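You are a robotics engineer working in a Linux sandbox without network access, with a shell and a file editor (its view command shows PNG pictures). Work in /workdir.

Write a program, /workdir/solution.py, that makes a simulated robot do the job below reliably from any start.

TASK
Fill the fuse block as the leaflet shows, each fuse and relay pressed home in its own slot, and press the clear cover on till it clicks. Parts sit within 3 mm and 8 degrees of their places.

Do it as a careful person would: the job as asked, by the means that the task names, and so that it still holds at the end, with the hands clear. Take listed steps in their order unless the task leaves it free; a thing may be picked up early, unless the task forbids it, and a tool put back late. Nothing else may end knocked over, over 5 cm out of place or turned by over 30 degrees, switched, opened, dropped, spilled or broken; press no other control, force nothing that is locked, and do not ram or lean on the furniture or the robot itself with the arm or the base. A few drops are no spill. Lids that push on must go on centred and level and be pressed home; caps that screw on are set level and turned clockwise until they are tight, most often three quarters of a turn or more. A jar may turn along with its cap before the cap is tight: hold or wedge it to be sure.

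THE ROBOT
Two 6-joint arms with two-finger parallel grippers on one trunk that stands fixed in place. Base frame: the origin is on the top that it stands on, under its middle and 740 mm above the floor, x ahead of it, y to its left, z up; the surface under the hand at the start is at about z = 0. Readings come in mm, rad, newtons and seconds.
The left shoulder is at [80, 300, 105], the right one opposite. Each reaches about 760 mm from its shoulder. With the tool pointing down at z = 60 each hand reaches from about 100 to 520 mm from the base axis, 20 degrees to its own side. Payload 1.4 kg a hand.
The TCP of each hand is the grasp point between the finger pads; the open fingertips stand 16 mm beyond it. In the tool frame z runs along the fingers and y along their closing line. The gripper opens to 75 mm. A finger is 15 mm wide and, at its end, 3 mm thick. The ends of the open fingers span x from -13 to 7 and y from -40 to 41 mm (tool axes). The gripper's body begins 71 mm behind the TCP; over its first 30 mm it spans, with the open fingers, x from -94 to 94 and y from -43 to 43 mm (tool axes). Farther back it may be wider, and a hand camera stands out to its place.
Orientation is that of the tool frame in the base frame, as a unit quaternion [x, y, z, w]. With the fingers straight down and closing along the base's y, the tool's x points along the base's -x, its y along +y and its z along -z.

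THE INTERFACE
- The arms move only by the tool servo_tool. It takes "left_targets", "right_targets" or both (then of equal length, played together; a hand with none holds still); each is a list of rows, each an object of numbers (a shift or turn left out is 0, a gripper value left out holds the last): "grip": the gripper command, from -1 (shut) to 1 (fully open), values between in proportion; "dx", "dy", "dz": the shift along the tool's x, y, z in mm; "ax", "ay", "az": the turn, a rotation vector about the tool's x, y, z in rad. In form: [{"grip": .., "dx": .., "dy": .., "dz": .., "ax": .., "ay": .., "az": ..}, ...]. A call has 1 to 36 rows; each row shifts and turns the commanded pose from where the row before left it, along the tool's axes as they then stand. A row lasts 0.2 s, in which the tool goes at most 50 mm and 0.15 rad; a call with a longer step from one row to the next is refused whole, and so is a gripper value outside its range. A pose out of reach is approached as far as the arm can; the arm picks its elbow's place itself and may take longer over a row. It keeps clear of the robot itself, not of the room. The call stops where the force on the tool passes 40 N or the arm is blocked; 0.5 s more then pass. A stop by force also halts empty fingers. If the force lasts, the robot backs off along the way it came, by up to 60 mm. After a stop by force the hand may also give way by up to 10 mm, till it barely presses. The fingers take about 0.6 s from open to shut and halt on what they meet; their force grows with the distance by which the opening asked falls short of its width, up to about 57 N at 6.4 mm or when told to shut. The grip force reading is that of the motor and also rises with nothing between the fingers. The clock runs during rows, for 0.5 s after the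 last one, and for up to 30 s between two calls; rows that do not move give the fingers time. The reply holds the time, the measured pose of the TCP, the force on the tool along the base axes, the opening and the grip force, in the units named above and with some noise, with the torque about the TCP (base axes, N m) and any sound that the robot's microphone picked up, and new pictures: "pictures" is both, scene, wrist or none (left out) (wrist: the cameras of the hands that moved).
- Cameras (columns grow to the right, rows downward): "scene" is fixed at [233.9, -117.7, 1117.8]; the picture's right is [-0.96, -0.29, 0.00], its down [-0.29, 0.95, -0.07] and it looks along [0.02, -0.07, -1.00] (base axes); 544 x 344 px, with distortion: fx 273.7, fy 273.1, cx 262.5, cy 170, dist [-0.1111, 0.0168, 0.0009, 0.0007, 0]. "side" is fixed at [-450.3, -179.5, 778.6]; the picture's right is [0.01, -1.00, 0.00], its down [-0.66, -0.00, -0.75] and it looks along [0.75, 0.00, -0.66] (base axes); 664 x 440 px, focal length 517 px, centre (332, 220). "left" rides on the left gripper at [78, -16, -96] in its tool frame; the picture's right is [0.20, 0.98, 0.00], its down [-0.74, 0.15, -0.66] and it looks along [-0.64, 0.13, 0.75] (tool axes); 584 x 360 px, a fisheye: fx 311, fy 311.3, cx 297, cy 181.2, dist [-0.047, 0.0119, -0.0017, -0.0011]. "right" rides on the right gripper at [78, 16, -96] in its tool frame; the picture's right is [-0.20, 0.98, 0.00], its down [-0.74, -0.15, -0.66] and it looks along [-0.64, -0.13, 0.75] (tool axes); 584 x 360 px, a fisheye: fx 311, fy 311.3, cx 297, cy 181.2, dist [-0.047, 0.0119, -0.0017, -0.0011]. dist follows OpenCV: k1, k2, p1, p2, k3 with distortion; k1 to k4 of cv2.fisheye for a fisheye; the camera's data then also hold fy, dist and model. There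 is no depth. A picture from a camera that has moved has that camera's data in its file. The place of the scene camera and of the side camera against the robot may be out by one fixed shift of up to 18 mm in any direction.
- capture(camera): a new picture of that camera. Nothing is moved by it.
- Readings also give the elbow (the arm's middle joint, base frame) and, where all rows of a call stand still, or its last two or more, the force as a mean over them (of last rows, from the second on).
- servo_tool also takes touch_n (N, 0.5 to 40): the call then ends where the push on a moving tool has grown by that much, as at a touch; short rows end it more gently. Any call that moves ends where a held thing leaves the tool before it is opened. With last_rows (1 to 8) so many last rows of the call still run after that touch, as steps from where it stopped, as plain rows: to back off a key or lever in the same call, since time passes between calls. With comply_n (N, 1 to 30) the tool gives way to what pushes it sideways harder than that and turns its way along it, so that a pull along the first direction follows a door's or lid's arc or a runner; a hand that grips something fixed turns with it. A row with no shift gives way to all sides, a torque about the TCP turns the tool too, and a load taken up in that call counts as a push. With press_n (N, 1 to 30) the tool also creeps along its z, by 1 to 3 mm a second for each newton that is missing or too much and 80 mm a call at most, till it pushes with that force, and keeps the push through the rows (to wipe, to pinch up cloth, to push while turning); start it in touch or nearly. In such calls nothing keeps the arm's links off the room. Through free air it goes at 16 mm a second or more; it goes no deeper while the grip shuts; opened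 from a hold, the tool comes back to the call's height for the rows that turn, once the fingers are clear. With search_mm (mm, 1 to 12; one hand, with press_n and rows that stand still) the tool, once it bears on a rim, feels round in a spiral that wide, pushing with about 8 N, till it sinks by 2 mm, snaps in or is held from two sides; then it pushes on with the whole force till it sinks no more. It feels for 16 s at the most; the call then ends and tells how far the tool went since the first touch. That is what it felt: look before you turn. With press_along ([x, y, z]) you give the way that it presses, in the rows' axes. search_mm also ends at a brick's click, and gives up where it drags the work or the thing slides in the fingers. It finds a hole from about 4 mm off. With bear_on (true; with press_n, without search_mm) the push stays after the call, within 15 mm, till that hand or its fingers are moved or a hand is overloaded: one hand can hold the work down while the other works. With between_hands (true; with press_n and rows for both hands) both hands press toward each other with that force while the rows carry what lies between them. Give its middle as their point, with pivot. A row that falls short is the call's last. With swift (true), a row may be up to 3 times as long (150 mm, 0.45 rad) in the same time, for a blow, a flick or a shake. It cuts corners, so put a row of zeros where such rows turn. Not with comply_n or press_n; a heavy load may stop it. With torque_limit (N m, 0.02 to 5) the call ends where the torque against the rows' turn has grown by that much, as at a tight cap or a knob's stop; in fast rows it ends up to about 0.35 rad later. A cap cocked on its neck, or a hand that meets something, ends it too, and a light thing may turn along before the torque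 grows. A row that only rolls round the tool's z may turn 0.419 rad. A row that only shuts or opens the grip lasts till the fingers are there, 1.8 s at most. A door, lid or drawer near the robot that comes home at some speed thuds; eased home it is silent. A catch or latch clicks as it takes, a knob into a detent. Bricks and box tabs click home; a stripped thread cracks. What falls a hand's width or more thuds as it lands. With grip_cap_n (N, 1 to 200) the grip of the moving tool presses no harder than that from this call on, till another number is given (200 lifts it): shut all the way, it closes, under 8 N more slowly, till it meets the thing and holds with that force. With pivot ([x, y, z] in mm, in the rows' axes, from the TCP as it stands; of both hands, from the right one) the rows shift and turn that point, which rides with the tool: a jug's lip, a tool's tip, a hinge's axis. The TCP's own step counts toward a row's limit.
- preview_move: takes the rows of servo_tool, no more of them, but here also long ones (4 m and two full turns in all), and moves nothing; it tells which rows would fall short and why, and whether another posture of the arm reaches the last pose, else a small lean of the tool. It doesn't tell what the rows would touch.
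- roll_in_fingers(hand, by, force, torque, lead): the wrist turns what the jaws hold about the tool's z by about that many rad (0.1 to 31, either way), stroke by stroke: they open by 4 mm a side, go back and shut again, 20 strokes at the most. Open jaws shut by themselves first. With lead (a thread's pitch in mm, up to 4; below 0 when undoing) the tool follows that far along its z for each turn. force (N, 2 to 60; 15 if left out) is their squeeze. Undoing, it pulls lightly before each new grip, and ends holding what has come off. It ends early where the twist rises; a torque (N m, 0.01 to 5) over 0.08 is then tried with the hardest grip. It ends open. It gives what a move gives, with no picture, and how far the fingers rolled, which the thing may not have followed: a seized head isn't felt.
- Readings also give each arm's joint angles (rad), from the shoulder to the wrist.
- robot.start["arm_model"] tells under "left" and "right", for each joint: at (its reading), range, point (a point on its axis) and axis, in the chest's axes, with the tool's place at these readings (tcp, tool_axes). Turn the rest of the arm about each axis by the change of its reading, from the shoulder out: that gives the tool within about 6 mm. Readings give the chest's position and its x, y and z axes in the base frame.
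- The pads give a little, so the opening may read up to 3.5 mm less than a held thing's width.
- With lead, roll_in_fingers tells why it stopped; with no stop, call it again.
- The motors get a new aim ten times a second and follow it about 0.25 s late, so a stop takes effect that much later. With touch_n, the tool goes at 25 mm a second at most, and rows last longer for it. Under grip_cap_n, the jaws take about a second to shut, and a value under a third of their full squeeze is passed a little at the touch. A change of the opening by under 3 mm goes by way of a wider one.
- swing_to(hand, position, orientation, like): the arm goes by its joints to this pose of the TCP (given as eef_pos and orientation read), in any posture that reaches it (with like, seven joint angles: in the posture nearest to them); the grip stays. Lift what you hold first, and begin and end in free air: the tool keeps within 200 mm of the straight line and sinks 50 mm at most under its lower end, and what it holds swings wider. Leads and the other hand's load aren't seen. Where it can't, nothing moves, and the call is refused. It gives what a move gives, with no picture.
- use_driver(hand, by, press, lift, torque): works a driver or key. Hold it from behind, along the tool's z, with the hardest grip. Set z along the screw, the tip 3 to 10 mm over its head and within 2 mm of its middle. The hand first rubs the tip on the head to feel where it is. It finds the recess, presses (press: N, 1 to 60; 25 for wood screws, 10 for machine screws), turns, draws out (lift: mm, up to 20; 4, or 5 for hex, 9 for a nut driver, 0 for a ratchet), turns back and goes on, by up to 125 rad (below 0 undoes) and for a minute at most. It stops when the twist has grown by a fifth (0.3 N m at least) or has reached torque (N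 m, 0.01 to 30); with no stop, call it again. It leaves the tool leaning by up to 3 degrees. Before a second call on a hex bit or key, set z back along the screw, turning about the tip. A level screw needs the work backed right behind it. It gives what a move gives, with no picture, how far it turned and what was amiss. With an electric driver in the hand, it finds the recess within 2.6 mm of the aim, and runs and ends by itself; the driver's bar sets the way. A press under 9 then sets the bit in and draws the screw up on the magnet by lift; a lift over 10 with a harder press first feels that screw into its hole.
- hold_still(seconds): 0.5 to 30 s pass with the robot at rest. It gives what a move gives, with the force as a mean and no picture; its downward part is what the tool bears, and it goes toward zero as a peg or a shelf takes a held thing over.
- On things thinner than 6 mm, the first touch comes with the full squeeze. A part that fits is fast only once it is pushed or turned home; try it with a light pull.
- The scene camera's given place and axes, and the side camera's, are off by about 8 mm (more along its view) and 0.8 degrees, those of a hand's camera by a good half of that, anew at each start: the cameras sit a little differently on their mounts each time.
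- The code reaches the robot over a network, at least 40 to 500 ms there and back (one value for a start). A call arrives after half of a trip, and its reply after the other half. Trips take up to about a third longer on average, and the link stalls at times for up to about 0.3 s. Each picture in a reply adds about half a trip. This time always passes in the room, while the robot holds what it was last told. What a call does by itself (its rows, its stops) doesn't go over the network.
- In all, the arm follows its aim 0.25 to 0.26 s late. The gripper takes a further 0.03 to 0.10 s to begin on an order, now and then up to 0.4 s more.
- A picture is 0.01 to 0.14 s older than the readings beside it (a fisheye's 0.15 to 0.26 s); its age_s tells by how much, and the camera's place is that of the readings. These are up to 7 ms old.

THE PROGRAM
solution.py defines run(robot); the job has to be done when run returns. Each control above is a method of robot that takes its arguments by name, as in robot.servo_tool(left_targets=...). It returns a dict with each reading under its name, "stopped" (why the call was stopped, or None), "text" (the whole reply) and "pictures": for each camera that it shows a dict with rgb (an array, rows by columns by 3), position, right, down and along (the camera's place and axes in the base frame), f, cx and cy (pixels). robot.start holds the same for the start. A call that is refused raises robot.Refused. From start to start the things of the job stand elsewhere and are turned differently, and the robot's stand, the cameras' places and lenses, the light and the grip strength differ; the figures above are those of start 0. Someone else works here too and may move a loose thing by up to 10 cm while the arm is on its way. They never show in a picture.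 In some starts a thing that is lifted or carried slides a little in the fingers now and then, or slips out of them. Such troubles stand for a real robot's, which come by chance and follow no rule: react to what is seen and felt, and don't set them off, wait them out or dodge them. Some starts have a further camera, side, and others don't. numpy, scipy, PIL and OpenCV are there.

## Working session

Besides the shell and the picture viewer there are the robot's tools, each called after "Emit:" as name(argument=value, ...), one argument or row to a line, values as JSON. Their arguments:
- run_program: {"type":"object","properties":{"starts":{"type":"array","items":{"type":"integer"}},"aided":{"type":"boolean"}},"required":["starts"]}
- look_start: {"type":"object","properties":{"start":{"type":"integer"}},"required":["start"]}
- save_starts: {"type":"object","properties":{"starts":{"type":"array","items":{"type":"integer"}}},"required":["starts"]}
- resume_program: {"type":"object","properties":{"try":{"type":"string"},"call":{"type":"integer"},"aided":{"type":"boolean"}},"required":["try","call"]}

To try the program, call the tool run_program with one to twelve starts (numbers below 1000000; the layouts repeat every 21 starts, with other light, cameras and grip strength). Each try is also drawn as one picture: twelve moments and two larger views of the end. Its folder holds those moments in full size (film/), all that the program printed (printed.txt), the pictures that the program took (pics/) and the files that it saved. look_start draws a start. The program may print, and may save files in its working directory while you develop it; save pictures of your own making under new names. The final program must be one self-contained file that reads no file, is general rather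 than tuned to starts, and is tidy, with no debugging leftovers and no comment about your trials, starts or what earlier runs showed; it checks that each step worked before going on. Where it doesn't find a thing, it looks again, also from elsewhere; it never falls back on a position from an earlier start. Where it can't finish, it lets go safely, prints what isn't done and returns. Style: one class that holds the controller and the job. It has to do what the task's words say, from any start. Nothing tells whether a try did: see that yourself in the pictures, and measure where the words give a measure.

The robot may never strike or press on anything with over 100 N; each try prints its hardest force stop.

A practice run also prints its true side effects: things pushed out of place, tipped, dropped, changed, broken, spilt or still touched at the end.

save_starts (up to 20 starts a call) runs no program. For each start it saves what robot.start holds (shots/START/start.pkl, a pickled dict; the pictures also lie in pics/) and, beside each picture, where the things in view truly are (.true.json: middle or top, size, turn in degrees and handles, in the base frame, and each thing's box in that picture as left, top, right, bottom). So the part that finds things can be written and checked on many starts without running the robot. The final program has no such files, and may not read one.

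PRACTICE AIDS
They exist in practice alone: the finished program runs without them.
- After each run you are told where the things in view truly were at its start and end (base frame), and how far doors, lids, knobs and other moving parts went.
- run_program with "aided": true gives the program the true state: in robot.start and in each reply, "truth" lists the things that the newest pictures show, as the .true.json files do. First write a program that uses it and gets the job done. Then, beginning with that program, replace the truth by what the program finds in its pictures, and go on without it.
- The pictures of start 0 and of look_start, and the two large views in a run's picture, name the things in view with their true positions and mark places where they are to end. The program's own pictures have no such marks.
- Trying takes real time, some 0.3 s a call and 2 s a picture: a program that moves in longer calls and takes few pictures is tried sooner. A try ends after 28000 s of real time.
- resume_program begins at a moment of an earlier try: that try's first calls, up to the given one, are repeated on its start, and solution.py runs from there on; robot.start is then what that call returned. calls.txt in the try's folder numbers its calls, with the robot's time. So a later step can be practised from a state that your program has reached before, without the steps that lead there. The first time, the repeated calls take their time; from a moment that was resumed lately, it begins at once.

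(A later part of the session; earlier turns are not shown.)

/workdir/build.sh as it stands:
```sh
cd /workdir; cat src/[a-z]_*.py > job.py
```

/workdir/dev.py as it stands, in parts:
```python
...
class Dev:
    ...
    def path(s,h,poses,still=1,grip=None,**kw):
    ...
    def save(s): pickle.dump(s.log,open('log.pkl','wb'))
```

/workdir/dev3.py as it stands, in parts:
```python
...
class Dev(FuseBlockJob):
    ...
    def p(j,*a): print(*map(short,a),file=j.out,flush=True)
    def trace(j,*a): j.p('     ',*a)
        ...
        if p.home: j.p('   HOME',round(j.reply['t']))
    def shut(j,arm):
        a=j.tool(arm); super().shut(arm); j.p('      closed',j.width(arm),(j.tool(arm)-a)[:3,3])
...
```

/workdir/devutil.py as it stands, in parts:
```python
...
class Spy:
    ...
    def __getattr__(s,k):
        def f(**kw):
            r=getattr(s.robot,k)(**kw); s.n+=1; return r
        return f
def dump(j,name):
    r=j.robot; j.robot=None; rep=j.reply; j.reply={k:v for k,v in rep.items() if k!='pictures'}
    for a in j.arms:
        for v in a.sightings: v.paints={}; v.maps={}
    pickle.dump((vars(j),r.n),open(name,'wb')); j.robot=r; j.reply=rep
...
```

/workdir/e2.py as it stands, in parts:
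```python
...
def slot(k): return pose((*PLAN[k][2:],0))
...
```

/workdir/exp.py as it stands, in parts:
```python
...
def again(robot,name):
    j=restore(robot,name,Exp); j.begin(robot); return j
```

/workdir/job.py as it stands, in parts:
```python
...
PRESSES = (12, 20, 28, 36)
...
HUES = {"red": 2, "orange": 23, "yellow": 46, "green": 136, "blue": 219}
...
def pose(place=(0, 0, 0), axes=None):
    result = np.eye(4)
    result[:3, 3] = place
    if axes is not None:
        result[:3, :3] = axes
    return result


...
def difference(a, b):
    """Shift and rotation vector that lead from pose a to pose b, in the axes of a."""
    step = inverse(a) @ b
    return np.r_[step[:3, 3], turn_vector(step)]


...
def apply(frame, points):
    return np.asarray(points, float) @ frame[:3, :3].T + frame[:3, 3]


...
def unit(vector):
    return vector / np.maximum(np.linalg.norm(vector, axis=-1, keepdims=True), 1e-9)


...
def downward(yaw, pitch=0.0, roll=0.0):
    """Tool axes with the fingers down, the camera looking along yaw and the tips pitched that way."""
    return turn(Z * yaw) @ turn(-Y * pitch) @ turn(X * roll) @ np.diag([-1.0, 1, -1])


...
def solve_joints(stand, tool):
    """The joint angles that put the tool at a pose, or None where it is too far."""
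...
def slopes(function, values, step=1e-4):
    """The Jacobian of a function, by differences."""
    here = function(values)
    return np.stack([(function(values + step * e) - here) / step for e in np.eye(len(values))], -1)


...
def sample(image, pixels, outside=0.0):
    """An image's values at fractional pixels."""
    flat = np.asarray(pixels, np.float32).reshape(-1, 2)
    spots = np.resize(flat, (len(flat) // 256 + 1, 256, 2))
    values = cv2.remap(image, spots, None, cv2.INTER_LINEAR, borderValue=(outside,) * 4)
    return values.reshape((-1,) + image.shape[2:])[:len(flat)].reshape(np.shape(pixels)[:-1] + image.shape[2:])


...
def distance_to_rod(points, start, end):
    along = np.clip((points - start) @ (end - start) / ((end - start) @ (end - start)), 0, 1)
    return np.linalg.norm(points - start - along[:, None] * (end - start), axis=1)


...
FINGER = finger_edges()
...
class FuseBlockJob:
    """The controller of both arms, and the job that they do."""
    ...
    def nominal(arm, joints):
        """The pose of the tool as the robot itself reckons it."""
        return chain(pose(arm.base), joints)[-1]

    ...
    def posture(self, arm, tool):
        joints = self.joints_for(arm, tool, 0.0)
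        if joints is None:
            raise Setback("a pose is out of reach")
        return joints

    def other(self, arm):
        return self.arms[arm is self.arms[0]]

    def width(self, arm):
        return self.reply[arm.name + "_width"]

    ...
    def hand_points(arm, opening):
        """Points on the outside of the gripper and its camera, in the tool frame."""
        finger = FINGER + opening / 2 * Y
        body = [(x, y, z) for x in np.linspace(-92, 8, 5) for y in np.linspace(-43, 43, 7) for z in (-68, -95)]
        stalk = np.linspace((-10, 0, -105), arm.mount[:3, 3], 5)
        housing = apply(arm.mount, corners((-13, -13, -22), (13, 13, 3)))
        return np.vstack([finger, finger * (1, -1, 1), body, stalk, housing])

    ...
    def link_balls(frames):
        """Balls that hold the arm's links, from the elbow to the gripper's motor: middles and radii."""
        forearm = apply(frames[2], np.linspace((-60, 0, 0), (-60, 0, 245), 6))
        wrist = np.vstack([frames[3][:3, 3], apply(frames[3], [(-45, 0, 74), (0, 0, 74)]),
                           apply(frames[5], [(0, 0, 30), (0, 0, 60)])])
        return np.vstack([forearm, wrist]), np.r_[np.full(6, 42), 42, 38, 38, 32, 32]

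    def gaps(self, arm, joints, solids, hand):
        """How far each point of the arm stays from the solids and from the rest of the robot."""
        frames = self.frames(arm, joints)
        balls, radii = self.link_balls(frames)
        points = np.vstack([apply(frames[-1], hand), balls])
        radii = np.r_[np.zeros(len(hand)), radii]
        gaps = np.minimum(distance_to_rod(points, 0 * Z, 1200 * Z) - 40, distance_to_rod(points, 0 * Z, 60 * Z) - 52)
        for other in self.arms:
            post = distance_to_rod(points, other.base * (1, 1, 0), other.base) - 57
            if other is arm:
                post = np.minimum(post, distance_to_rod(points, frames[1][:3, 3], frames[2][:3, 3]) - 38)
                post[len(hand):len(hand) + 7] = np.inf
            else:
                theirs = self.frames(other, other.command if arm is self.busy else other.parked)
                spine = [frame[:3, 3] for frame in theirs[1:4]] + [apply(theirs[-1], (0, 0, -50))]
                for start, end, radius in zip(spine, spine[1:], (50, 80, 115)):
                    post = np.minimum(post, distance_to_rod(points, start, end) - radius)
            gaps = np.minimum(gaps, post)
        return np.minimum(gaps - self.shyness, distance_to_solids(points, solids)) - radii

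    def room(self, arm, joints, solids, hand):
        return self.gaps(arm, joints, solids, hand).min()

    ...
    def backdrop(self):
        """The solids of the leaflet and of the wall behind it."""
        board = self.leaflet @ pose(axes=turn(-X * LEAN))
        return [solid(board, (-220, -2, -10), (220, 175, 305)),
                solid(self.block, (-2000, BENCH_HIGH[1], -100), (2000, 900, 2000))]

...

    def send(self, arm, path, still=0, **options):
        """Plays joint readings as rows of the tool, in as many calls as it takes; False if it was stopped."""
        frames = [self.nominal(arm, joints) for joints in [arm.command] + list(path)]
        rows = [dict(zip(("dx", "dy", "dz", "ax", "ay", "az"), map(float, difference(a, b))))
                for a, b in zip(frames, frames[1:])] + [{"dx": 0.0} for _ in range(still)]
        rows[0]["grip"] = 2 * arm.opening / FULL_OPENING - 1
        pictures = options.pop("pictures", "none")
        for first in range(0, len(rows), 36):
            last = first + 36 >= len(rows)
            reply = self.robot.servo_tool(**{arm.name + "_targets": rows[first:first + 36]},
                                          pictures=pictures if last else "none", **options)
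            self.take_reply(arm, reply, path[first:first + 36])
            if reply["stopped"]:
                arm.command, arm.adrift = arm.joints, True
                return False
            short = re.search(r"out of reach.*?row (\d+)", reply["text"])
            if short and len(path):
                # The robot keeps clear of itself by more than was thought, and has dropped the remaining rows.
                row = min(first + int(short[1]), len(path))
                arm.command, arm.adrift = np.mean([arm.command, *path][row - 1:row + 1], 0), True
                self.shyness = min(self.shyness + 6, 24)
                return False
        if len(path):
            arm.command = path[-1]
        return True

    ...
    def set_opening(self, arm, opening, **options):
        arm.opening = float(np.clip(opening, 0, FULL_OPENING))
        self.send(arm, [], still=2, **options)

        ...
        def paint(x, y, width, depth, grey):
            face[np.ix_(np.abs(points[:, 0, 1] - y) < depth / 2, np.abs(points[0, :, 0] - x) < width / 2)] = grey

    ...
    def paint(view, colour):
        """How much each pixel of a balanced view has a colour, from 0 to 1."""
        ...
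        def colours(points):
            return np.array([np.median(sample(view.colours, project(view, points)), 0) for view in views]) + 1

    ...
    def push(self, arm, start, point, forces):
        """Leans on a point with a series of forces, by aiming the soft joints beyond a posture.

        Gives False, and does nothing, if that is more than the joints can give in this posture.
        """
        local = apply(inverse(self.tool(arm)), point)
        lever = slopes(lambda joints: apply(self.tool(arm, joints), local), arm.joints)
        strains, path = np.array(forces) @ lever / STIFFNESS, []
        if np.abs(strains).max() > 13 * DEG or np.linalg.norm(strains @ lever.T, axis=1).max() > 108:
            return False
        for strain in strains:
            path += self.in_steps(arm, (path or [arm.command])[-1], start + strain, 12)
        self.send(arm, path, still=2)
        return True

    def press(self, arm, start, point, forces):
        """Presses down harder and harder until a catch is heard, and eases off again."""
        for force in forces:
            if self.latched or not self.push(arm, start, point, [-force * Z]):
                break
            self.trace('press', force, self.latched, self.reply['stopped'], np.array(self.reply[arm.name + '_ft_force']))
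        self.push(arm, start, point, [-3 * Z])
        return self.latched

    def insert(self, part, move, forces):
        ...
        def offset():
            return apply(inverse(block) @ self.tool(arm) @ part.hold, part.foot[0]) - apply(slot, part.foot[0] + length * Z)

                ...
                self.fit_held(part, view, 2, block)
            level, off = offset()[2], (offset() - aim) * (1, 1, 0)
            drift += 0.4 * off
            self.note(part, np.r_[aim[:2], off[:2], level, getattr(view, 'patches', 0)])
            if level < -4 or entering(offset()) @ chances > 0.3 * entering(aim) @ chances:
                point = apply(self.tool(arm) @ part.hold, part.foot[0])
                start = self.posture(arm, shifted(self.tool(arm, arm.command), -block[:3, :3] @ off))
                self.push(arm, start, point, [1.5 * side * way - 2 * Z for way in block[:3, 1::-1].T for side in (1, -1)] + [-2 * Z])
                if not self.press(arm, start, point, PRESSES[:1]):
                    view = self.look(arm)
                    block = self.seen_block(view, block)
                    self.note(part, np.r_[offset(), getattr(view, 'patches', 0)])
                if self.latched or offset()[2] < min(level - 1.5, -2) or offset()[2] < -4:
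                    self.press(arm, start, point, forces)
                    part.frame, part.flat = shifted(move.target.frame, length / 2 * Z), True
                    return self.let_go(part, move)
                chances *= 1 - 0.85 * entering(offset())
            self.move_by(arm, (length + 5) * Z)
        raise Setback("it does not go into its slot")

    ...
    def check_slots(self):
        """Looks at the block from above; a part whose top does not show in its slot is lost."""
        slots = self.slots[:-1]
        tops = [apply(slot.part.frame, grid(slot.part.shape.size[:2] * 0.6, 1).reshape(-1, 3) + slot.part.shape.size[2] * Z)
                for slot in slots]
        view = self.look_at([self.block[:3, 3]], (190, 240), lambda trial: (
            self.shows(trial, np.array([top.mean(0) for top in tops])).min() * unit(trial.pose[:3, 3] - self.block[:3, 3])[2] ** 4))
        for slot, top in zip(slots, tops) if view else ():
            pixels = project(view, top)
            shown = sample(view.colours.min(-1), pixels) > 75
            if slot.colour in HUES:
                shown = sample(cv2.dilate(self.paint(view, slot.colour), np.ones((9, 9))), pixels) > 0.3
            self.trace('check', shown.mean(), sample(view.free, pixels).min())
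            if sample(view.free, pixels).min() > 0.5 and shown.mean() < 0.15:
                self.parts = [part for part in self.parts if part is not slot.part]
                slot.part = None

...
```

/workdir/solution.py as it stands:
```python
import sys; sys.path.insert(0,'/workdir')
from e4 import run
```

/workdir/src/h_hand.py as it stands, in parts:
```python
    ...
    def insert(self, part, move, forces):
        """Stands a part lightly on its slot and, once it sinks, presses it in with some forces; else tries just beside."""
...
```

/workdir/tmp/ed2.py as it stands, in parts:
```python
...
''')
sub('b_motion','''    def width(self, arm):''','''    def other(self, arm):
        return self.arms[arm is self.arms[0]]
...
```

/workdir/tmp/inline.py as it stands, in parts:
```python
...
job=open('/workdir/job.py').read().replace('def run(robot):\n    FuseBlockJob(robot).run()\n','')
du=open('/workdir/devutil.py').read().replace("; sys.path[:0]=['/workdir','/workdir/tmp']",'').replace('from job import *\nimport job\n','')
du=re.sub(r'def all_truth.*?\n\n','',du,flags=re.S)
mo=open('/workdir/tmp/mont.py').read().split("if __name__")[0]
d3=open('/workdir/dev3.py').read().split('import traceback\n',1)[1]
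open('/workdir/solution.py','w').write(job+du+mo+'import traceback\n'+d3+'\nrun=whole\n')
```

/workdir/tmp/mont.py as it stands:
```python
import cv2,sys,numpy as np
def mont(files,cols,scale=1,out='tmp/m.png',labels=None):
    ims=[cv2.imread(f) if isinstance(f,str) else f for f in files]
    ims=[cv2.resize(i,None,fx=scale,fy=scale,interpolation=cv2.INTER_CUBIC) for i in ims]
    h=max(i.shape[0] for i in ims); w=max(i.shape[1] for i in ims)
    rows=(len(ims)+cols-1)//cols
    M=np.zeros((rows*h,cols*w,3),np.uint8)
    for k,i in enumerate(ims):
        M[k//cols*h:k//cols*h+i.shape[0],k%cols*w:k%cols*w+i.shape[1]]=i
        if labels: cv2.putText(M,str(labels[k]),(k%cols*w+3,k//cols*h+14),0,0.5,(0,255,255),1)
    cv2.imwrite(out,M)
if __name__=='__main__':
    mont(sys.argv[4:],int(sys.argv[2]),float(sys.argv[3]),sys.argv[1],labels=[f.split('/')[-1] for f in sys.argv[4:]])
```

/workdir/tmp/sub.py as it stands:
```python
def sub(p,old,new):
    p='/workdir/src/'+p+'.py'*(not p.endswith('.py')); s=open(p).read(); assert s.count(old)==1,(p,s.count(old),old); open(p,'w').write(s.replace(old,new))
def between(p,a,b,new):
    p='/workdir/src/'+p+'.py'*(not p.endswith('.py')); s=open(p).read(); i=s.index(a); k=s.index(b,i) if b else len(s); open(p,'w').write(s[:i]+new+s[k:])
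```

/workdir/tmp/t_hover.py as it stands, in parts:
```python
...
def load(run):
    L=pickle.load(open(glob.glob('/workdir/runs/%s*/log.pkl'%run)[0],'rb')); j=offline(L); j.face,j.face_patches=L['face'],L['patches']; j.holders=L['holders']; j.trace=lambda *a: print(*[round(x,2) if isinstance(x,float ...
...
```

```bash
cd /workdir; python3 - <<'E'
import cv2,sys
sys.path.insert(0,'tmp')
from mont import mont
fs=['runs/041_start55/pics/%s_right.png'%n for n in ('416','425','494')]
mont([cv2.imread(f)[:260,100:500] for f in fs],3,1.6,'tmp/m.png',fs)
E
grep -H "  check" runs/04*/out.txt runs/039*/out.txt | awk '$4>0.5 && $3<0.5' | cut -c1-80
```

```text
runs/041_start51/out.txt:      check 0.29 1.00
runs/041_start55/out.txt:      check 0.12 1.00
runs/039_start21/out.txt:      check 0.36 1.00
runs/039_start21/out.txt:      check 0.43 1.00
runs/039_start23/out.txt:      check 0.45 1.00
runs/039_start23/out.txt:      check 0.42 1.00
runs/039_start23/out.txt:      check 0.40 1.00
runs/039_start23/out.txt:      check 0.43 1.00
runs/039_start26/out.txt:      check 0.42 1.00
runs/039_start26/out.txt:      check 0.37 1.00
runs/039_start26/out.txt:      check 0.42 1.00
runs/039_start40/out.txt:      check 0.39 1.00
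runs/039_start40/out.txt:      check 0.10 1.00
runs/039_start40/out.txt:      check 0.18 1.00
runs/039_start40/out.txt:      check 0.21 1.00
runs/039_start40/out.txt:      check 0.43 1.00
```

View /workdir/tmp/m.png

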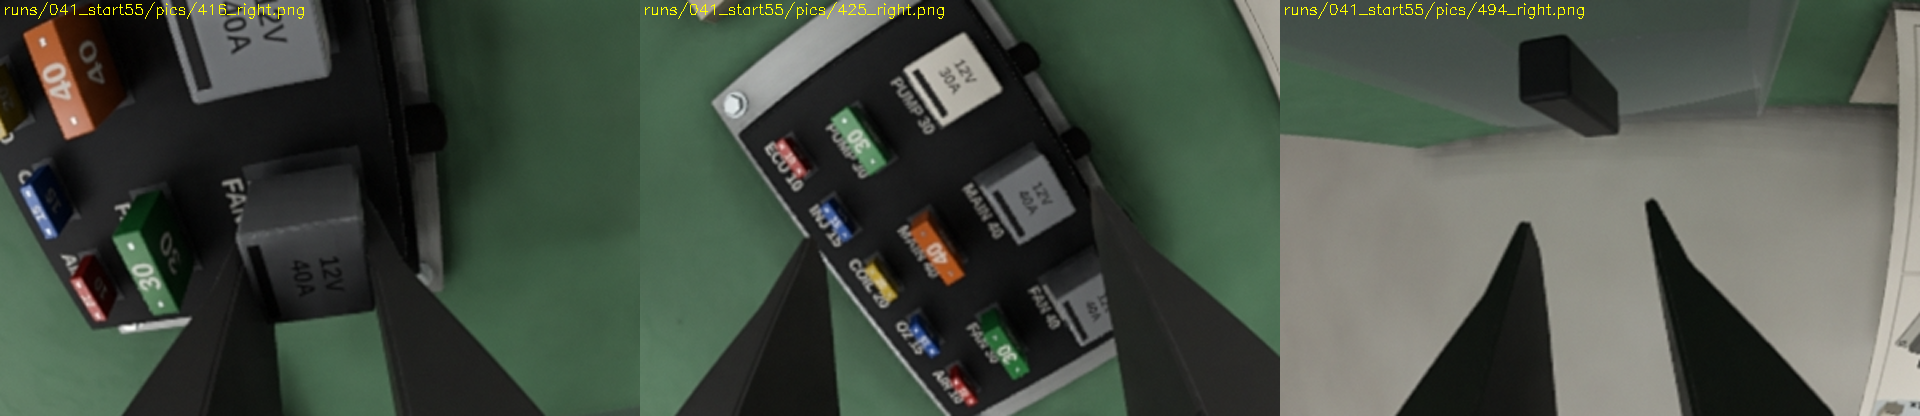

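```bash
cd /workdir; python3 - <<'E'
import sys; sys.path.insert(0,'/workdir/tmp')
from sub import *
sub('y_job','''            shown = sample(view.colours.min(-1), pixels) > 75
            if slot.colour in HUES:
                shown = sample(cv2.dilate(self.paint(view, slot.colour), np.ones((9, 9))), pixels) > 0.3
''','''            colours = sample(view.colours, pixels)
            shown = np.ptp(colours, axis=1) > 22 if slot.colour in HUES else colours.min(1) > 75
''')
sub('b_motion','''    def other(self, arm):
        return self.arms[arm is self.arms[0]]

''','')
sub('b_motion','''theirs = self.frames(other, other.command if arm is self.busy else other.parked)''','''theirs = self.frames(other, other.command if arm is self.busy else other.parked)''')
sub('b_motion','''    def send(self, arm, path, still=0, **options):
        """Plays joint readings as rows of the tool, in as many calls as it takes; False if it was stopped."""
        frames = [self.nominal(arm, joints) for joints in [arm.command] + list(path)]
        rows = [dict(zip(("dx", "dy", "dz", "ax", "ay", "az"), map(float, difference(a, b))))
                for a, b in zip(frames, frames[1:])] + [{"dx": 0.0} for _ in range(still)]
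''','''    def rows(self, arm, path):
        """The steps of the tool that lead along a path of joint readings."""
        frames = [self.nominal(arm, joints) for joints in [arm.command] + list(path)]
        return [dict(zip(("dx", "dy", "dz", "ax", "ay", "az"), map(float, difference(a, b))))
                for a, b in zip(frames, frames[1:])]

    def allowed(self, arm, path):
        """As much of a short path as the robot will follow, which keeps clear of itself."""
        if min(self.room(arm, joints, self.backdrop(), self.hand_points(arm, self.width(arm))) for joints in path) > 30:
            return path
        reply = self.robot.preview_move(**{arm.name + "_targets": self.rows(arm, path[:36])})
        short = re.search(r"fall short: row (\\d+)", reply["text"])
        return path[:int(short[1]) - 1] if short else path

    def send(self, arm, path, still=0, **options):
        """Plays joint readings as rows of the tool, in as many calls as it takes; False if it was stopped."""
        rows = self.rows(arm, path) + [{"dx": 0.0} for _ in range(still)]
''')
sub('h_hand','''        Gives False, and does nothing, if that is more than the joints can give in this posture.
''','''        Gives False if that is more than the joints can give in this posture, or than there is room for.
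''')
sub('h_hand','''start + strain, 12)
        self.send(arm, path, still=2)
        return True
''','''start + strain, 12)
        part_way = self.allowed(arm, path)
        self.send(arm, part_way, still=2)
        return len(part_way) == len(path)
''')
sub('h_hand','''        """Presses down harder and harder until a catch is heard, and eases off again."""
        for force in forces:
            if self.latched or not self.push(arm, start, point, [-force * Z]):
                break
            self.trace('press', force, self.latched, self.reply['stopped'], np.array(self.reply[arm.name + '_ft_force']))
        self.push(arm, start, point, [-3 * Z])
        return self.latched
''','''        """Presses down harder and harder until a catch is heard, and eases off again; False if it could not."""
        done = all(self.latched or self.push(arm, start, point, [-force * Z]) for force in forces)
        self.push(arm, start, point, [-3 * Z])
        return done
''')
sub('h_hand','''                if not self.press(arm, start, point, PRESSES[:1]):
                    view''','''                firm = self.press(arm, start, point, PRESSES[:1])
                if not self.latched:
                    view''')
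sub('h_hand','''if self.latched or offset()[2] < min(level - 1.5, -2) or offset()[2] < -4:''','''if self.latched or offset()[2] < max(-4, min(level - (1.5 if firm else 0.6), -2)):''')
s=open('/workdir/dev3.py').read()
s=s.replace("    def shut(j,arm):","""    def push(j,arm,start,point,forces):
        r=super().push(arm,start,point,forces)
        if len(forces)==1 and forces[0][2]<-4: j.p('      press',-forces[0][2],r,j.latched,np.array(j.reply[arm.name+'_ft_force']))
        return r
    def shut(j,arm):""")
open('/workdir/dev3.py','w').write(s)
s=open('/workdir/devutil.py').read()
s=s.replace("r=getattr(s.robot,k)(**kw); s.n+=1; return r","r=getattr(s.robot,k)(**kw); s.n+=k!='preview_move'; return r")
open('/workdir/devutil.py','w').write(s)
E
sh build.sh; python3 tmp/lint.py job.py; cat runs/042_start54/calls.txt | sed -n 85,92p; sed -n '/def distance_to_solids/,/^def /p' src/a_head.py; cat tmp/pecks.sh; grep -h -B1 -A1 "press 12 False" runs/04[01]_*/out.txt | grep note | paste - - | sed 's/T-me[^n]*//g' | awk '{gsub(/[][]/," "); print}' | awk '{print $6, $12}' | awk '{printf "%s:%s  ", $1,$2}'
```

```text
85 211.8 s servo_tool
86 212.7 s servo_tool
87 213.0 s preview_move
88 213.2 s preview_move
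89 214.4 s servo_tool
90 219.8 s servo_tool
91 220.6 s servo_tool
92 222.8 s servo_tool
def distance_to_solids(points, solids):
    result = np.full(len(points), np.inf)
    for to_box, half in solids:
        beyond = np.abs(apply(to_box, points)) - half
        result = np.minimum(result, np.linalg.norm(np.maximum(beyond, 0), axis=1) + np.minimum(beyond.max(1), 0))
    return result


def distance_to_rod(points, start, end):
# sh tmp/pecks.sh RUN : per insertion, the number of pecks
for d in /workdir/runs/$1_*; do echo "$(basename $d): $(awk '/^MOVE/{if(k!="")printf "%s:%d ",k,n; k=""; n=0; if($0~/HOME|SLOT/){k=substr($6,1,1) substr($7,1,1); for(i=1;i<=NF;i++) if($i=="open" && $(i-1)>25) k=k "/"}} /^      note/{c=gsub(/[0-9]\.[0-9]*/,"&",$0); split($0,a,"]"); m=gsub(/\./,".",a[1]); if(m==6)n++} END{printf "%s:%d",k,n}' $d/out.txt)"; done
-0.02:-2.96  -2.1:-7.46  -0.08:-5.7  False:-1.76  False:-1.65  False:-1.79  False:-0.97  False:-1.28  False:-3.08  False:-3.43  False:-0.49  False:-2.18  False:-2.02  False:-1.82  False:1.14  False:-0.79  False:-0.62  False:-1.58  False:-0.01  False:1.15  False:-0.32  False:-2.16  False:-2.72  False:-1.2  False:-2.6  False:-1.21  False:-2.29  False:-0.16  False:-0.87  False:-1.39  False:-2.15  False:-1.89  False:-2.29  False:-2.3  False:False  False:False  -9.35:-11.93  False:-0.06  False:-2.29  False:-2.24  False:-1.27  False:-1.83  False:0.63  False:-1.04  False:-1.87  False:-1.4  False:-1.38  False:-1.86  False:1.08  False:1.36  False:-0.59  False:-0.  -0.77:-6.74  -2.44:-7.31  -1.93:-7.83  0.35:-5.26  0.18:0.11  -1.96:-5.52  -1.83:-5.18  -0.02:-3.15  -0.04:-4.3  -0.15:-3.13  -2.06:-7.1  -1.63:-6.88  -2.19:-7.27  -1.21:-4.53  -2.45:-5.7  -0.85:-6.43  0.01:-2.95  -0.04:-3.39  -0.03:-3.07  -0.02:-2.35  -2.47:-7.42  -1.86:-7.02  -1.54:-7.14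  -2.23:-5.71  -1.81:-5.3  -0.49:-0.54  -2.96:-6.33  -1.9:-7.07  -2.21:-7.06  -1.39:-7.13  -1.1:-4.5  -2.95:-5.92  -2.11:-5.39  -0.03:-5.04  -0.05:-2.99  False:False  False:False  False:False  -0.05:-5.1  False:-1.58  False:-1.98  False:-1.98  False:  
```

```bash
cd /workdir; sed -i "s/s.n+=k!='preview_move'/s.n+=1/" devutil.py; sed -i 's/self.room(arm, joints, self.backdrop(), self.hand_points(arm, self.width(arm)))/self.room(arm, joints, [], self.hand_points(arm, self.width(arm)))/' src/b_motion.py; sh build.sh; for s in 59 43 46 53; do echo "=== $s"; awk '/^MOVE/{m=$0; buf=""; next} /^RECOVER/{print m; printf "%s", buf; print; next} {buf=buf $0 "\n"}' runs/040_start$s/out.txt | grep -v "scan\|peak\|worths\|resolve" | cut -c1-210; done
```

```text
=== 59
MOVE n 165 t 381 blue small at [ 1. 25.  6.] right  x 35 33 open 33.10 33.10 to [  20. -197.  -37.]
      confirm 0.81 0.37 0.36 0.46 [ 0.08  0.09 -0.09 -0.   -0.    5.37]
       T-me [ 0.7 -2.2 -2.5] yaw -136.0 tilt 27 (me 180)
RECOVER 168 it does not lie as thought w 33.10 False
MOVE n 410 t 865 black cover at [ 161. -222.   13.] right  y 0 0 open 27.20 27.20 HOME [ 0.  0. 36.]
      confirm 0.36 0.15 0.20 0.00 [ 2.24 -4.43 -0.05 -0.01  0.01 11.86]
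       T-me [-0.1 -7.3  0.3] yaw -168.0 tilt 0 (me 0)
RECOVER 413 it does not lie as thought w 27.00 False
=== 43
MOVE n 154 t 353 blue small at [ 103. -124.  -31.] right  y 5 5 open 19.10 19.10 HOME [-35. -41.   0.]
      confirm 0.86 0.80 0.20 0.00 [-0.39 -0.35 -0.04  0.    0.    0.07]
       T-me [-1.6 -0.4  0.5] yaw 159.0 tilt 0 (me 0)
      ! 158 361  ["right hand out of reach, approached as far as the arm can: row 1 (row 1: the arm would meet the robot's body; short by 7.0 mm and 0.017 rad)"] w 18.60
RECOVER 158 the arm was stopped on its way w 18.60 False
MOVE n 348 t 810 green maxi at [-1. 34.  4.] right  x 35 55 open 43.20 43.20 HOME [ 58. -10.   0.]
      confirm 0.10 0.75 0.87 0.00 [-1.27 -0.18 -0.48  0.04 -0.37 -0.01]
       T-me [-2.1  1.1  0.7] yaw 44.0 tilt 90 (me 90)
      miss [ 1.89 -1.55  0.86]
      miss [ 0.69 -0.4   0.37]
      closed 27.80 [0.03 1.29 0.09]
      held True 13 moved [-1.29 -0.19 -0.77] [-0.23 -0.18  0.25] [0.75 0.91] w 27.80 T-me [-3.1  0.8  0.8] yaw 44.0 tilt 90 (me 90)
      held False 11 moved [-0.25 -0.    0.48] [ 0.03 -0.37 -0.12] [0.82 0.76] w 27.80 T-me [-1.6  0.8  1. ] yaw 90.0 tilt 1 (me 1)
      miss [-0.4   0.62  2.3 ]
      miss [ 0.17 -0.17  2.27]
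      note [ 0.    0.   -0.14 -0.2   5.09 12.  ] False T-me [-2.   2.3  0.5] yaw 90.0 tilt 0 (me 1)
      ! 364 838  ["right hand out of reach, approached as far as the arm can: row 1 (row 1: the arm would meet the robot's body; short by 4.0 mm and 0.017 rad)"] w 27.80
      ! 365 839  ["right hand out of reach, approached as far as the arm can: row 1 (row 1: the arm would meet the robot's body; short by 10.0 mm and 0.035 rad)"] w 27.80
      press 12 False None [-0.5 -0.3  1.5]
      ! 366 840  ["right hand out of reach, approached as far as the arm can: row 1 (row 1: the arm would meet the robot's body; short by 8.0 mm and 0.035 rad)"] w 27.80
      note [-0.09 -0.24  4.95 12.  ] False T-me [-2.   1.3  0.6] yaw 90.0 tilt 0 (me 1)
      miss [ 4.96  2.13 16.55]
      miss [1.22 0.75 3.75]
      note [ 0.    0.5   0.3   1.79  6.59 12.  ] False T-me [-2.   0.8  0.9] yaw 90.0 tilt 0 (me 0)
      ! 373 850  ["right hand out of reach, approached as far as the arm can: row 1 (row 1: the arm would meet the robot's body; short by 5.0 mm and 0.017 rad)"] w 27.80
      ! 374 851  ["right hand out of reach, approached as far as the arm can: row 1 (row 1: the arm would meet the robot's body; short by 11.0 mm and 0.035 rad)"] w 27.80
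      press 12 False None [-0.3 -0.2  1.6]
      ! 375 852  ["right hand out of reach, approached as far as the arm can: row 1 (row 1: the arm would meet the robot's body; short by 9.0 mm and 0.035 rad)"] w 27.80
      note [ 0.32  2.28  6.47 12.  ] False T-me [-2.   0.8  1. ] yaw 90.0 tilt 0 (me 0)
      miss [ 8.56  4.56 18.86]
      miss [ 5.38  5.06 15.63]
RECOVER 379 the hand does not get to its place w 27.80 True
=== 46
MOVE n 533 t 1158 grey relay at [  46. -255.  -30.] right  x 35 45 open 41.40 41.40 to [-314.  103.  -31.]
      confirm 0.91 0.43 0.59 0.00 [ 0.56 -0.24 -0.61  0.02  0.73 -0.14]
       T-me [2.6 1.1 0.2] yaw -178.0 tilt 90 (me 90)
RECOVER 536 it does not lie as thought w 40.90 False
=== 53
MOVE n 93 t 237 red small at [-127. -138.  -31.] right  x 5 5 open 33.10 33.10 HOME [-70. -41.   0.]
      confirm 0.90 0.66 0.57 0.00 [ 0.51 -0.73 -0.06 -0.03  0.    1.89]
       T-me [-17.7  -0.5   0.5] yaw 163.0 tilt 0 (me 0)
      miss [ 0.45  0.19 -0.55]
      ! 98 248  ["right hand out of reach, approached as far as the arm can: row 1 (row 1: the arm would meet the robot's body; short by 4.0 mm and 0.0 rad)"] w 32.70
      closed 0.00 [-0.29 -0.21 -0.89]
RECOVER 100 the fingers did not close on it squarely w 33.20 False
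MOVE n 333 t 670 white relay at [436. -70. -20.] right  y 40 40 open 41.40 41.40 to [  75. -255.  -33.]
      confirm 0.91 0.82 0.15 0.52 [ 0.04  0.57  0.15 -0.05 -0.    0.4 ]
       T-me [-19.3   1.2   0. ] yaw 145.0 tilt 0 (me 0)
      miss [ 0.18 -0.42  2.08]
      closed 26.80 [-0.1  -0.35  0.  ]
      ! 341 689  ["right hand out of reach, approached as far as the arm can: row 21 (row 21: the arm would meet the robot's body; short by 20.0 mm and 0.07 rad)"] w 26.80
RECOVER 341 the arm was stopped on its way w 26.80 True
MOVE n 353 t 712 white relay at [442. -70. -19.] right  y 40 40 open 41.40 41.40 to [  75. -255.  -33.]
      confirm 0.93 0.94 0.24 0.58 [ 0.56  0.65 -0.26 -0.08 -0.   -0.01]
       T-me [-19.9   1.4   0.3] yaw 146.0 tilt 0 (me 0)
      miss [-0.25 -0.47 -1.65]
      closed 26.90 [-0.18 -0.22 -0.49]
      ! 361 732  ["right hand out of reach, approached as far as the arm can: row 23 (row 23: the arm would meet the robot's body; short by 18.0 mm and 0.052 rad)"] w 26.90
RECOVER 361 the arm was stopped on its way w 26.90 True
MOVE n 374 t 757 white relay at [445. -70. -19.] right  y 40 40 open 41.40 41.40 to [  75. -255.  -33.]
      confirm 0.95 0.91 0.22 0.57 [ 0.5   0.68 -0.12 -0.1   0.    0.44]
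       T-me [-19.3   1.4   0.3] yaw 147.0 tilt 0 (me 0)
      miss [-0.21 -1.38 -3.05]
      miss [-0.88  0.77 -3.32]
      miss [-1.05 -0.73 -3.  ]
      closed 27.00 [ 0.91 -0.45 -0.33]
      ! 384 780  ["right hand out of reach, approached as far as the arm can: row 23 (row 23: the arm would meet the robot's body; short by 10.0 mm and 0.035 rad)"] w 27.00
RECOVER 384 the arm was stopped on its way w 27.00 True
MOVE n 397 t 803 white relay at [445. -70. -19.] right  y 45 45 open 41.40 41.40 to [  75. -255.  -33.]
      confirm 0.91 0.80 0.22 0.72 [ 0.37  0.57 -0.14 -0.09 -0.    1.24]
       T-me [-19.5   1.2   0.3] yaw 147.0 tilt 0 (me 0)
      miss [-1.32 -0.29  0.  ]
      closed 27.20 [-0.11  0.65 -1.46]
      ! 405 824  ["right hand out of reach, approached as far as the arm can: row 24 (row 24: the arm would meet the robot's body; short by 9.0 mm and 0.035 rad)"] w 27.20
RECOVER 405 the arm was stopped on its way w 27.20 True
```

```bash
cd /workdir; cat > e5.py <<'E'
from dev3 import *
def run(robot):
    j=FuseBlockJob(robot); rng=np.random.default_rng(1); out=[]
    arm=j.arms[0]; j.busy=arm
    j.set_opening(arm,40); hand=j.hand_points(arm,40)
    j.arms[1].command=j.arms[1].joints
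    def room(q): return j.room(arm,q,[],hand)
    def sample(lo,hi):
        while True:
            a=rng.uniform(-1.3,1.6); r=rng.uniform(70,330); p=arm.base*(1,1,0)+(r*np.cos(a),r*np.sin(a),rng.uniform(10,200))
            q=solve_joints(pose(arm.base),pose(p,downward(a+rng.uniform(-2,2),rng.uniform(-.7,1.1),rng.uniform(-.8,.8))))
            if q is not None and (q>LOWER+.05).all() and (q<UPPER-.05).all() and q[2]>.5 and lo<room(q)<hi: return q
    for k in range(420):
        B=sample(-5,10)
        g=unit(slopes(lambda q: np.array([room(q)]),B,0.01)[0]*(1,1,1,1,.5,.5))
        rate=(room(B+0.02*g)-room(B))/0.02
        if rate<40: continue
        line=np.clip(B+np.outer(np.linspace(50,-30,30)/rate,g),LOWER+.02,UPPER-.02)
        path=list(np.linspace(arm.command,line[0],7)[1:-1])+list(line)
        rows=j.rows(arm,path)
        try: t=robot.preview_move(right_targets=rows)['text']
        except robot.Refused as e: t='refused '+str(e)
        out.append((np.array(path),t))
    pickle.dump((out,j.arms),open('probe.pkl','wb')); print(len(out))
E
printf "import sys; sys.path.insert(0,'/workdir')\nfrom e5 import run\n" > solution.py
```

```text
(no output)
```

Emit:
run_program(
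  starts=[0],
  aided=true,
)

```text
start 0: the program ran to its end; ended at 41 s after 418 calls; force stops 0; side effects: none; picture: runs/044_start0/film.png
truly, at the start (base frame, mm): red small fuse middle [351.0, -4.0, 10.0], turned 166.0 degrees; blue small fuse middle [410.0, -51.0, 10.0], turned 127.0 degrees; yellow small fuse middle [109.0, 120.0, 10.0], turned -11.0 degrees; blue small fuse middle [218.0, -35.0, 10.0], turned 105.0 degrees; red small fuse middle [346.0, -56.0, 10.0], turned -127.0 degrees; green maxi fuse middle [280.0, -16.0, 16.0], turned 142.0 degrees; orange maxi fuse middle [180.0, 248.0, 5.0], turned 61.0 degrees; green maxi fuse middle [113.0, -166.0, 5.0], turned -154.0 degrees; white cube relay middle [289.0, -320.0, 19.0], turned -96.0 degrees; grey cube relay middle [338.0, -428.0, 19.0], turned 160.0 degrees; grey cube relay middle [599.0, -407.0, 19.0], turned 155.0 degrees; clear fuse cover middle [539.0, -246.0, 33.0], turned -25.0 degrees; relay holder middle [463.0, -371.0, 9.0], turned -45.0 degrees; leaflet middle [512.0, 83.0, 133.0], turned -47.0 degrees; fuse holder middle [110.0, 39.0, 9.0], turned -45.0 degrees
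truly, at the end (base frame, mm): red small fuse middle [351.0, -4.0, 10.0], turned 166.0 degrees; blue small fuse middle [410.0, -51.0, 10.0], turned 127.0 degrees; yellow small fuse middle [109.0, 120.0, 10.0], turned -11.0 degrees; blue small fuse middle [218.0, -35.0, 10.0], turned 105.0 degrees; red small fuse middle [346.0, -56.0, 10.0], turned -127.0 degrees; green maxi fuse middle [280.0, -16.0, 16.0], turned 142.0 degrees; orange maxi fuse middle [180.0, 248.0, 5.0], turned 61.0 degrees; green maxi fuse middle [113.0, -166.0, 5.0], turned -154.0 degrees; white cube relay middle [289.0, -320.0, 19.0], turned -96.0 degrees; grey cube relay middle [338.0, -428.0, 19.0], turned 160.0 degrees; grey cube relay middle [599.0, -407.0, 19.0], turned 155.0 degrees; clear fuse cover middle [539.0, -246.0, 33.0], turned -25.0 degrees; relay holder middle [463.0, -371.0, 9.0], turned -45.0 degrees; leaflet middle [512.0, 83.0, 133.0], turned -47.0 degrees; fuse holder middle [110.0, 39.0, 9.0], turned -45.0 degrees
417
```

```bash
cd /workdir; cat > tmp/t_probe.py <<'E'
import sys; sys.path.insert(0,'/workdir')
from devutil import *
out,arms=pickle.load(open('runs/044_start0/probe.pkl','rb'))
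j=FuseBlockJob.__new__(FuseBlockJob); j.arms=arms; j.shyness=0; j.busy=arm=arms[0]; arms[1].command=arms[1].joints
hand=j.hand_points(arm,40); D=[]
import collections; C=collections.Counter()
for path,t in out:
    m=re.search(r"\(row (\d+): ([^;]*); short by ([\d.]+)",t)
    C[(m[2][:30] if m else t[:30]), bool(m and int(m[1])<=6)]+=1
    if m and 'body' in m[2] and int(m[1])>6:
        q=(path[int(m[1])-1]+path[int(m[1])-2])/2; D.append(q)
print(C); D=np.array(D); np.save('tmp/boundary.npy',D)
def who(q):
    f=j.frames(arm,q); b,r=j.link_balls(f); pts=np.vstack([apply(f[-1],hand),b]); g=j.gaps(arm,q,[],hand); k=g.argmin()
    nf=len(FINGER)*2
    name='finger' if k<nf else 'body' if k<nf+70 else 'stalk' if k<nf+75 else 'cam' if k<nf+83 else 'ball%d'%(k-nf-83)
    p=pts[k]; w=np.argmin([distance_to_rod(p[None],0*Z,1200*Z)[0]-40,distance_to_rod(p[None],arm.base*(1,1,0),arm.base)[0]-57,distance_to_rod(p[None],f[1][:3,3],f[2][:3,3])[0]-38])
    return name,['pole','post','upper'][w],g[k],p[2]
G=collections.defaultdict(list)
for q in D:
    n,w,g,z=who(q); G[n,w].append(g)
for k,v in sorted(G.items()): print(k,len(v),np.percentile(v,[0,10,50,90,100]).round())
E
python3 tmp/t_probe.py
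```

```text
Counter({("the arm would meet the robot's", False): 348, ('every row is in reach', False): 54, ("the arm would meet the robot's", True): 15})
('ball5', 'pole') 2 [-21. -19. -12.  -6.  -4.]
('ball7', 'pole') 3 [-18. -17. -16.  -2.   1.]
('ball8', 'post') 4 [-6. -6. -4. -1.  0.]
('body', 'pole') 1 [-10. -10. -10. -10. -10.]
('body', 'post') 29 [-21. -10.   2.  11.  25.]
('body', 'upper') 3 [ 2.  3.  6. 11. 12.]
('cam', 'pole') 5 [-17. -12.  -0.  27.  45.]
('cam', 'post') 93 [-14.  -9.  -1.   9.  35.]
('cam', 'upper') 116 [-12. -10.  -5.   4.  26.]
('finger', 'pole') 14 [-27. -25. -16.  -1.  23.]
('finger', 'post') 69 [-24. -11.   4.  32.  45.]
('finger', 'upper') 9 [ 5.  6.  9. 31. 41.]
```

```bash
cd /workdir; cat >> tmp/t_probe.py <<'E'
F=np.array([j.frames(arm,q) for q in D])
rows=[]
for q,f in zip(D,F):
    n,w,g,z=who(q)
    if n=='finger' and w=='post':
        tip=apply(f[-1],TIP)-arm.base*(1,1,0); tcp=f[-1][:3,3]-arm.base*(1,1,0); rad=unit(tcp*(1,1,0))
        rows.append((g,np.hypot(*tip[:2]),tip[2],np.arctan2(tip[1],tip[0])/DEG,q[0]/DEG,*(rad@f[-1][:3,:3]),f[-1][2,2]))
print('gap tip_r tip_z az q0 | radial in tool xyz | down')
for r in sorted(rows,key=lambda r:r[2]): print(np.round(r[:5]),np.round(r[5:],2))
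E
python3 tmp/t_probe.py | tail -70
```

```text
gap tip_r tip_z az q0 | radial in tool xyz | down
[  5. 101.  -6.  19. -13.] [ 0.04  1.   -0.07 -0.99]
[ 6. 96. -1. 24. 28.] [-0.46 -0.88 -0.11 -0.98]
[ 31. 136.   6.  35.  84.] [-0.07 -0.99  0.07 -0.85]
[-21.  48.   9.   9.  -3.] [-0.34  0.47 -0.81 -0.58]
[ 41. 126.  10.  78.  54.] [-0.64 -0.76 -0.12 -0.82]
[ 19. 122.  13.  57.  38.] [ 0.05  1.    0.02 -1.  ]
[ 42. 112.  16.  65.  65.] [-0.64 -0.45 -0.62 -0.77]
[-2. 82. 17. 60. 11.] [-0.55  0.83 -0.02 -0.9 ]
[-5. 71. 18. -9. 14.] [-0.59  0.71 -0.38 -0.76]
[-11.  69.  18. -23.  31.] [ 0.45 -0.8  -0.4  -0.76]
[  9. 110.  19.   5.   7.] [-0.28  0.96 -0.01 -0.97]
[-16.  45.  20. -25. -27.] [-0.72  0.21 -0.66 -0.75]
[ 4. 83. 20.  4. 44.] [-0.03 -0.96 -0.29 -0.89]
[  4.  81.  27. -28. -59.] [-0.69  0.72 -0.08 -0.97]
[ 44. 136.  29.  87.  77.] [ 0.16 -0.97 -0.16 -0.92]
[ 28. 107.  29.  49.  71.] [-0.17 -0.94 -0.3  -0.95]
[35. 97. 29. 68. 77.] [-0.71  0.17 -0.69 -0.66]
[  6.  86.  30. -38. -36.] [-0.25  0.92 -0.29 -0.92]
[ 45. 122.  30. -68. -95.] [-0.66  0.73 -0.21 -0.92]
[-14.  60.  31. -29. -38.] [-0.09  0.72 -0.68 -0.72]
[  3.  96.  33. -20. -74.] [-0.45  0.89  0.08 -0.87]
[ 34. 113.  33.  62.  27.] [ 0.15  0.86 -0.48 -0.74]
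[-19.  56.  34.  23.  -8.] [-0.3   0.73 -0.62 -0.73]
[  3.  86.  35. -34.  12.] [ 0.04 -0.98 -0.22 -0.88]
[-11.  64.  35.   3.  35.] [-0.47 -0.68 -0.57 -0.72]
[  3.  81.  39.  14. -13.] [-0.09  0.93 -0.35 -0.92]
[ 5. 82. 40. 44. 25.] [-0.44 -0.79 -0.43 -0.75]
[-7. 68. 43. -3. -5.] [-0.42  0.71 -0.56 -0.81]
[  6.  86.  44. -29. -30.] [-0.83  0.56  0.01 -0.99]
[  2. 109.  44.  58.  82.] [-0.6   0.78  0.16 -0.89]
[  5. 103.  45.  36. -22.] [ 0.06  1.    0.   -0.83]
[ 34. 109.  45.  71.  52.] [-0.73  0.64 -0.24 -0.95]
[-14.  52.  46. -10. -16.] [-0.45  0.37 -0.81 -0.58]
[  7.  88.  46. -16. -52.] [ 0.32  0.9  -0.29 -0.92]
[ 2. 74. 46. 39. 42.] [-0.82  0.53 -0.21 -0.96]
[  0. 125.  49. -76. -19.] [-0.64  0.62  0.44 -0.64]
[  5. 132.  50. -24. -63.] [ 0.02  0.94  0.33 -0.94]
[  9. 107.  50. -57. -24.] [ 0.19 -0.98  0.02 -1.  ]
[11. 96. 52. 70. 97.] [-0.69  0.72 -0.07 -0.85]
[  5. 113.  53.  40.  -4.] [-0.18  0.98  0.12 -0.95]
[ 11. 101.  53. -71. -54.] [-0.72  0.69  0.03 -0.93]
[20. 96. 55. 69. 48.] [-0.69  0.69 -0.23 -0.96]
[  1.  64.  57. -68. -63.] [-0.8   0.21 -0.56 -0.81]
[  9. 109.  57. -13.  37.] [ 0.39 -0.92  0.02 -0.95]
[  5. 102.  62. -55. -69.] [-0.58 -0.81  0.07 -0.94]
[-24.  50.  63. -13.  46.] [-0.83 -0.51 -0.24 -0.62]
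[  5. 110.  64. -35. -92.] [ 0.23  0.96  0.15 -0.92]
[ 5. 85. 64. 61. 43.] [-0.22  0.93 -0.28 -0.96]
[-2. 78. 64. 34. 81.] [ 0.18 -0.93 -0.32 -0.84]
[   5.  101.   65.  -45. -105.] [-0.38  0.92  0.11 -0.79]
[   5.   86.   65.  -63. -110.] [-0.53  0.84 -0.09 -0.88]
[  16.  149.   65.  -56. -122.] [-0.06  0.88  0.46 -0.69]
[ 3. 93. 66. 72. 42.] [-0.67 -0.74  0.04 -0.86]
[-0. 73. 68. -2. -5.] [-0.68 -0.62 -0.39 -0.9 ]
[  2. 108.  68.  61. 113.] [-0.28 -0.94  0.18 -0.92]
[ 2. 94. 68. 42. 83.] [-0.35 -0.94 -0.01 -0.96]
[  4. 136.  71.  32.  12.] [-0.18  0.87  0.45 -0.89]
[  2. 100.  74.  58.  -4.] [-0.01  1.    0.07 -0.82]
[  0. 113.  75.  15.  80.] [ 0.04 -0.96  0.27 -0.87]
[ -0. 124.  79.  19. -46.] [-0.02  0.91  0.41 -0.85]
[  8. 128.  79.  10. -25.] [-0.   -0.93  0.37 -0.81]
[   1.  112.   79.  -39. -105.] [-0.33  0.89  0.31 -0.77]
[  3. 101.  82. -31. -59.] [-0.57  0.78  0.24 -0.97]
[  -1.   95.   90.  -60. -115.] [-0.48  0.85  0.22 -0.91]
[  2. 120.  94. -23. -26.] [-0.07  0.9   0.43 -0.87]
[ -1. 125.  96.   0. -35.] [-0.31 -0.77  0.56 -0.76]
[  2.  94. 103.  63.  60.] [ 0.02  0.97  0.24 -0.94]
[ -3. 110. 107. -12. -57.] [-0.42  0.7   0.58 -0.81]
[ -3.  94. 113.  61.  38.] [-0.33  0.84  0.44 -0.88]
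```

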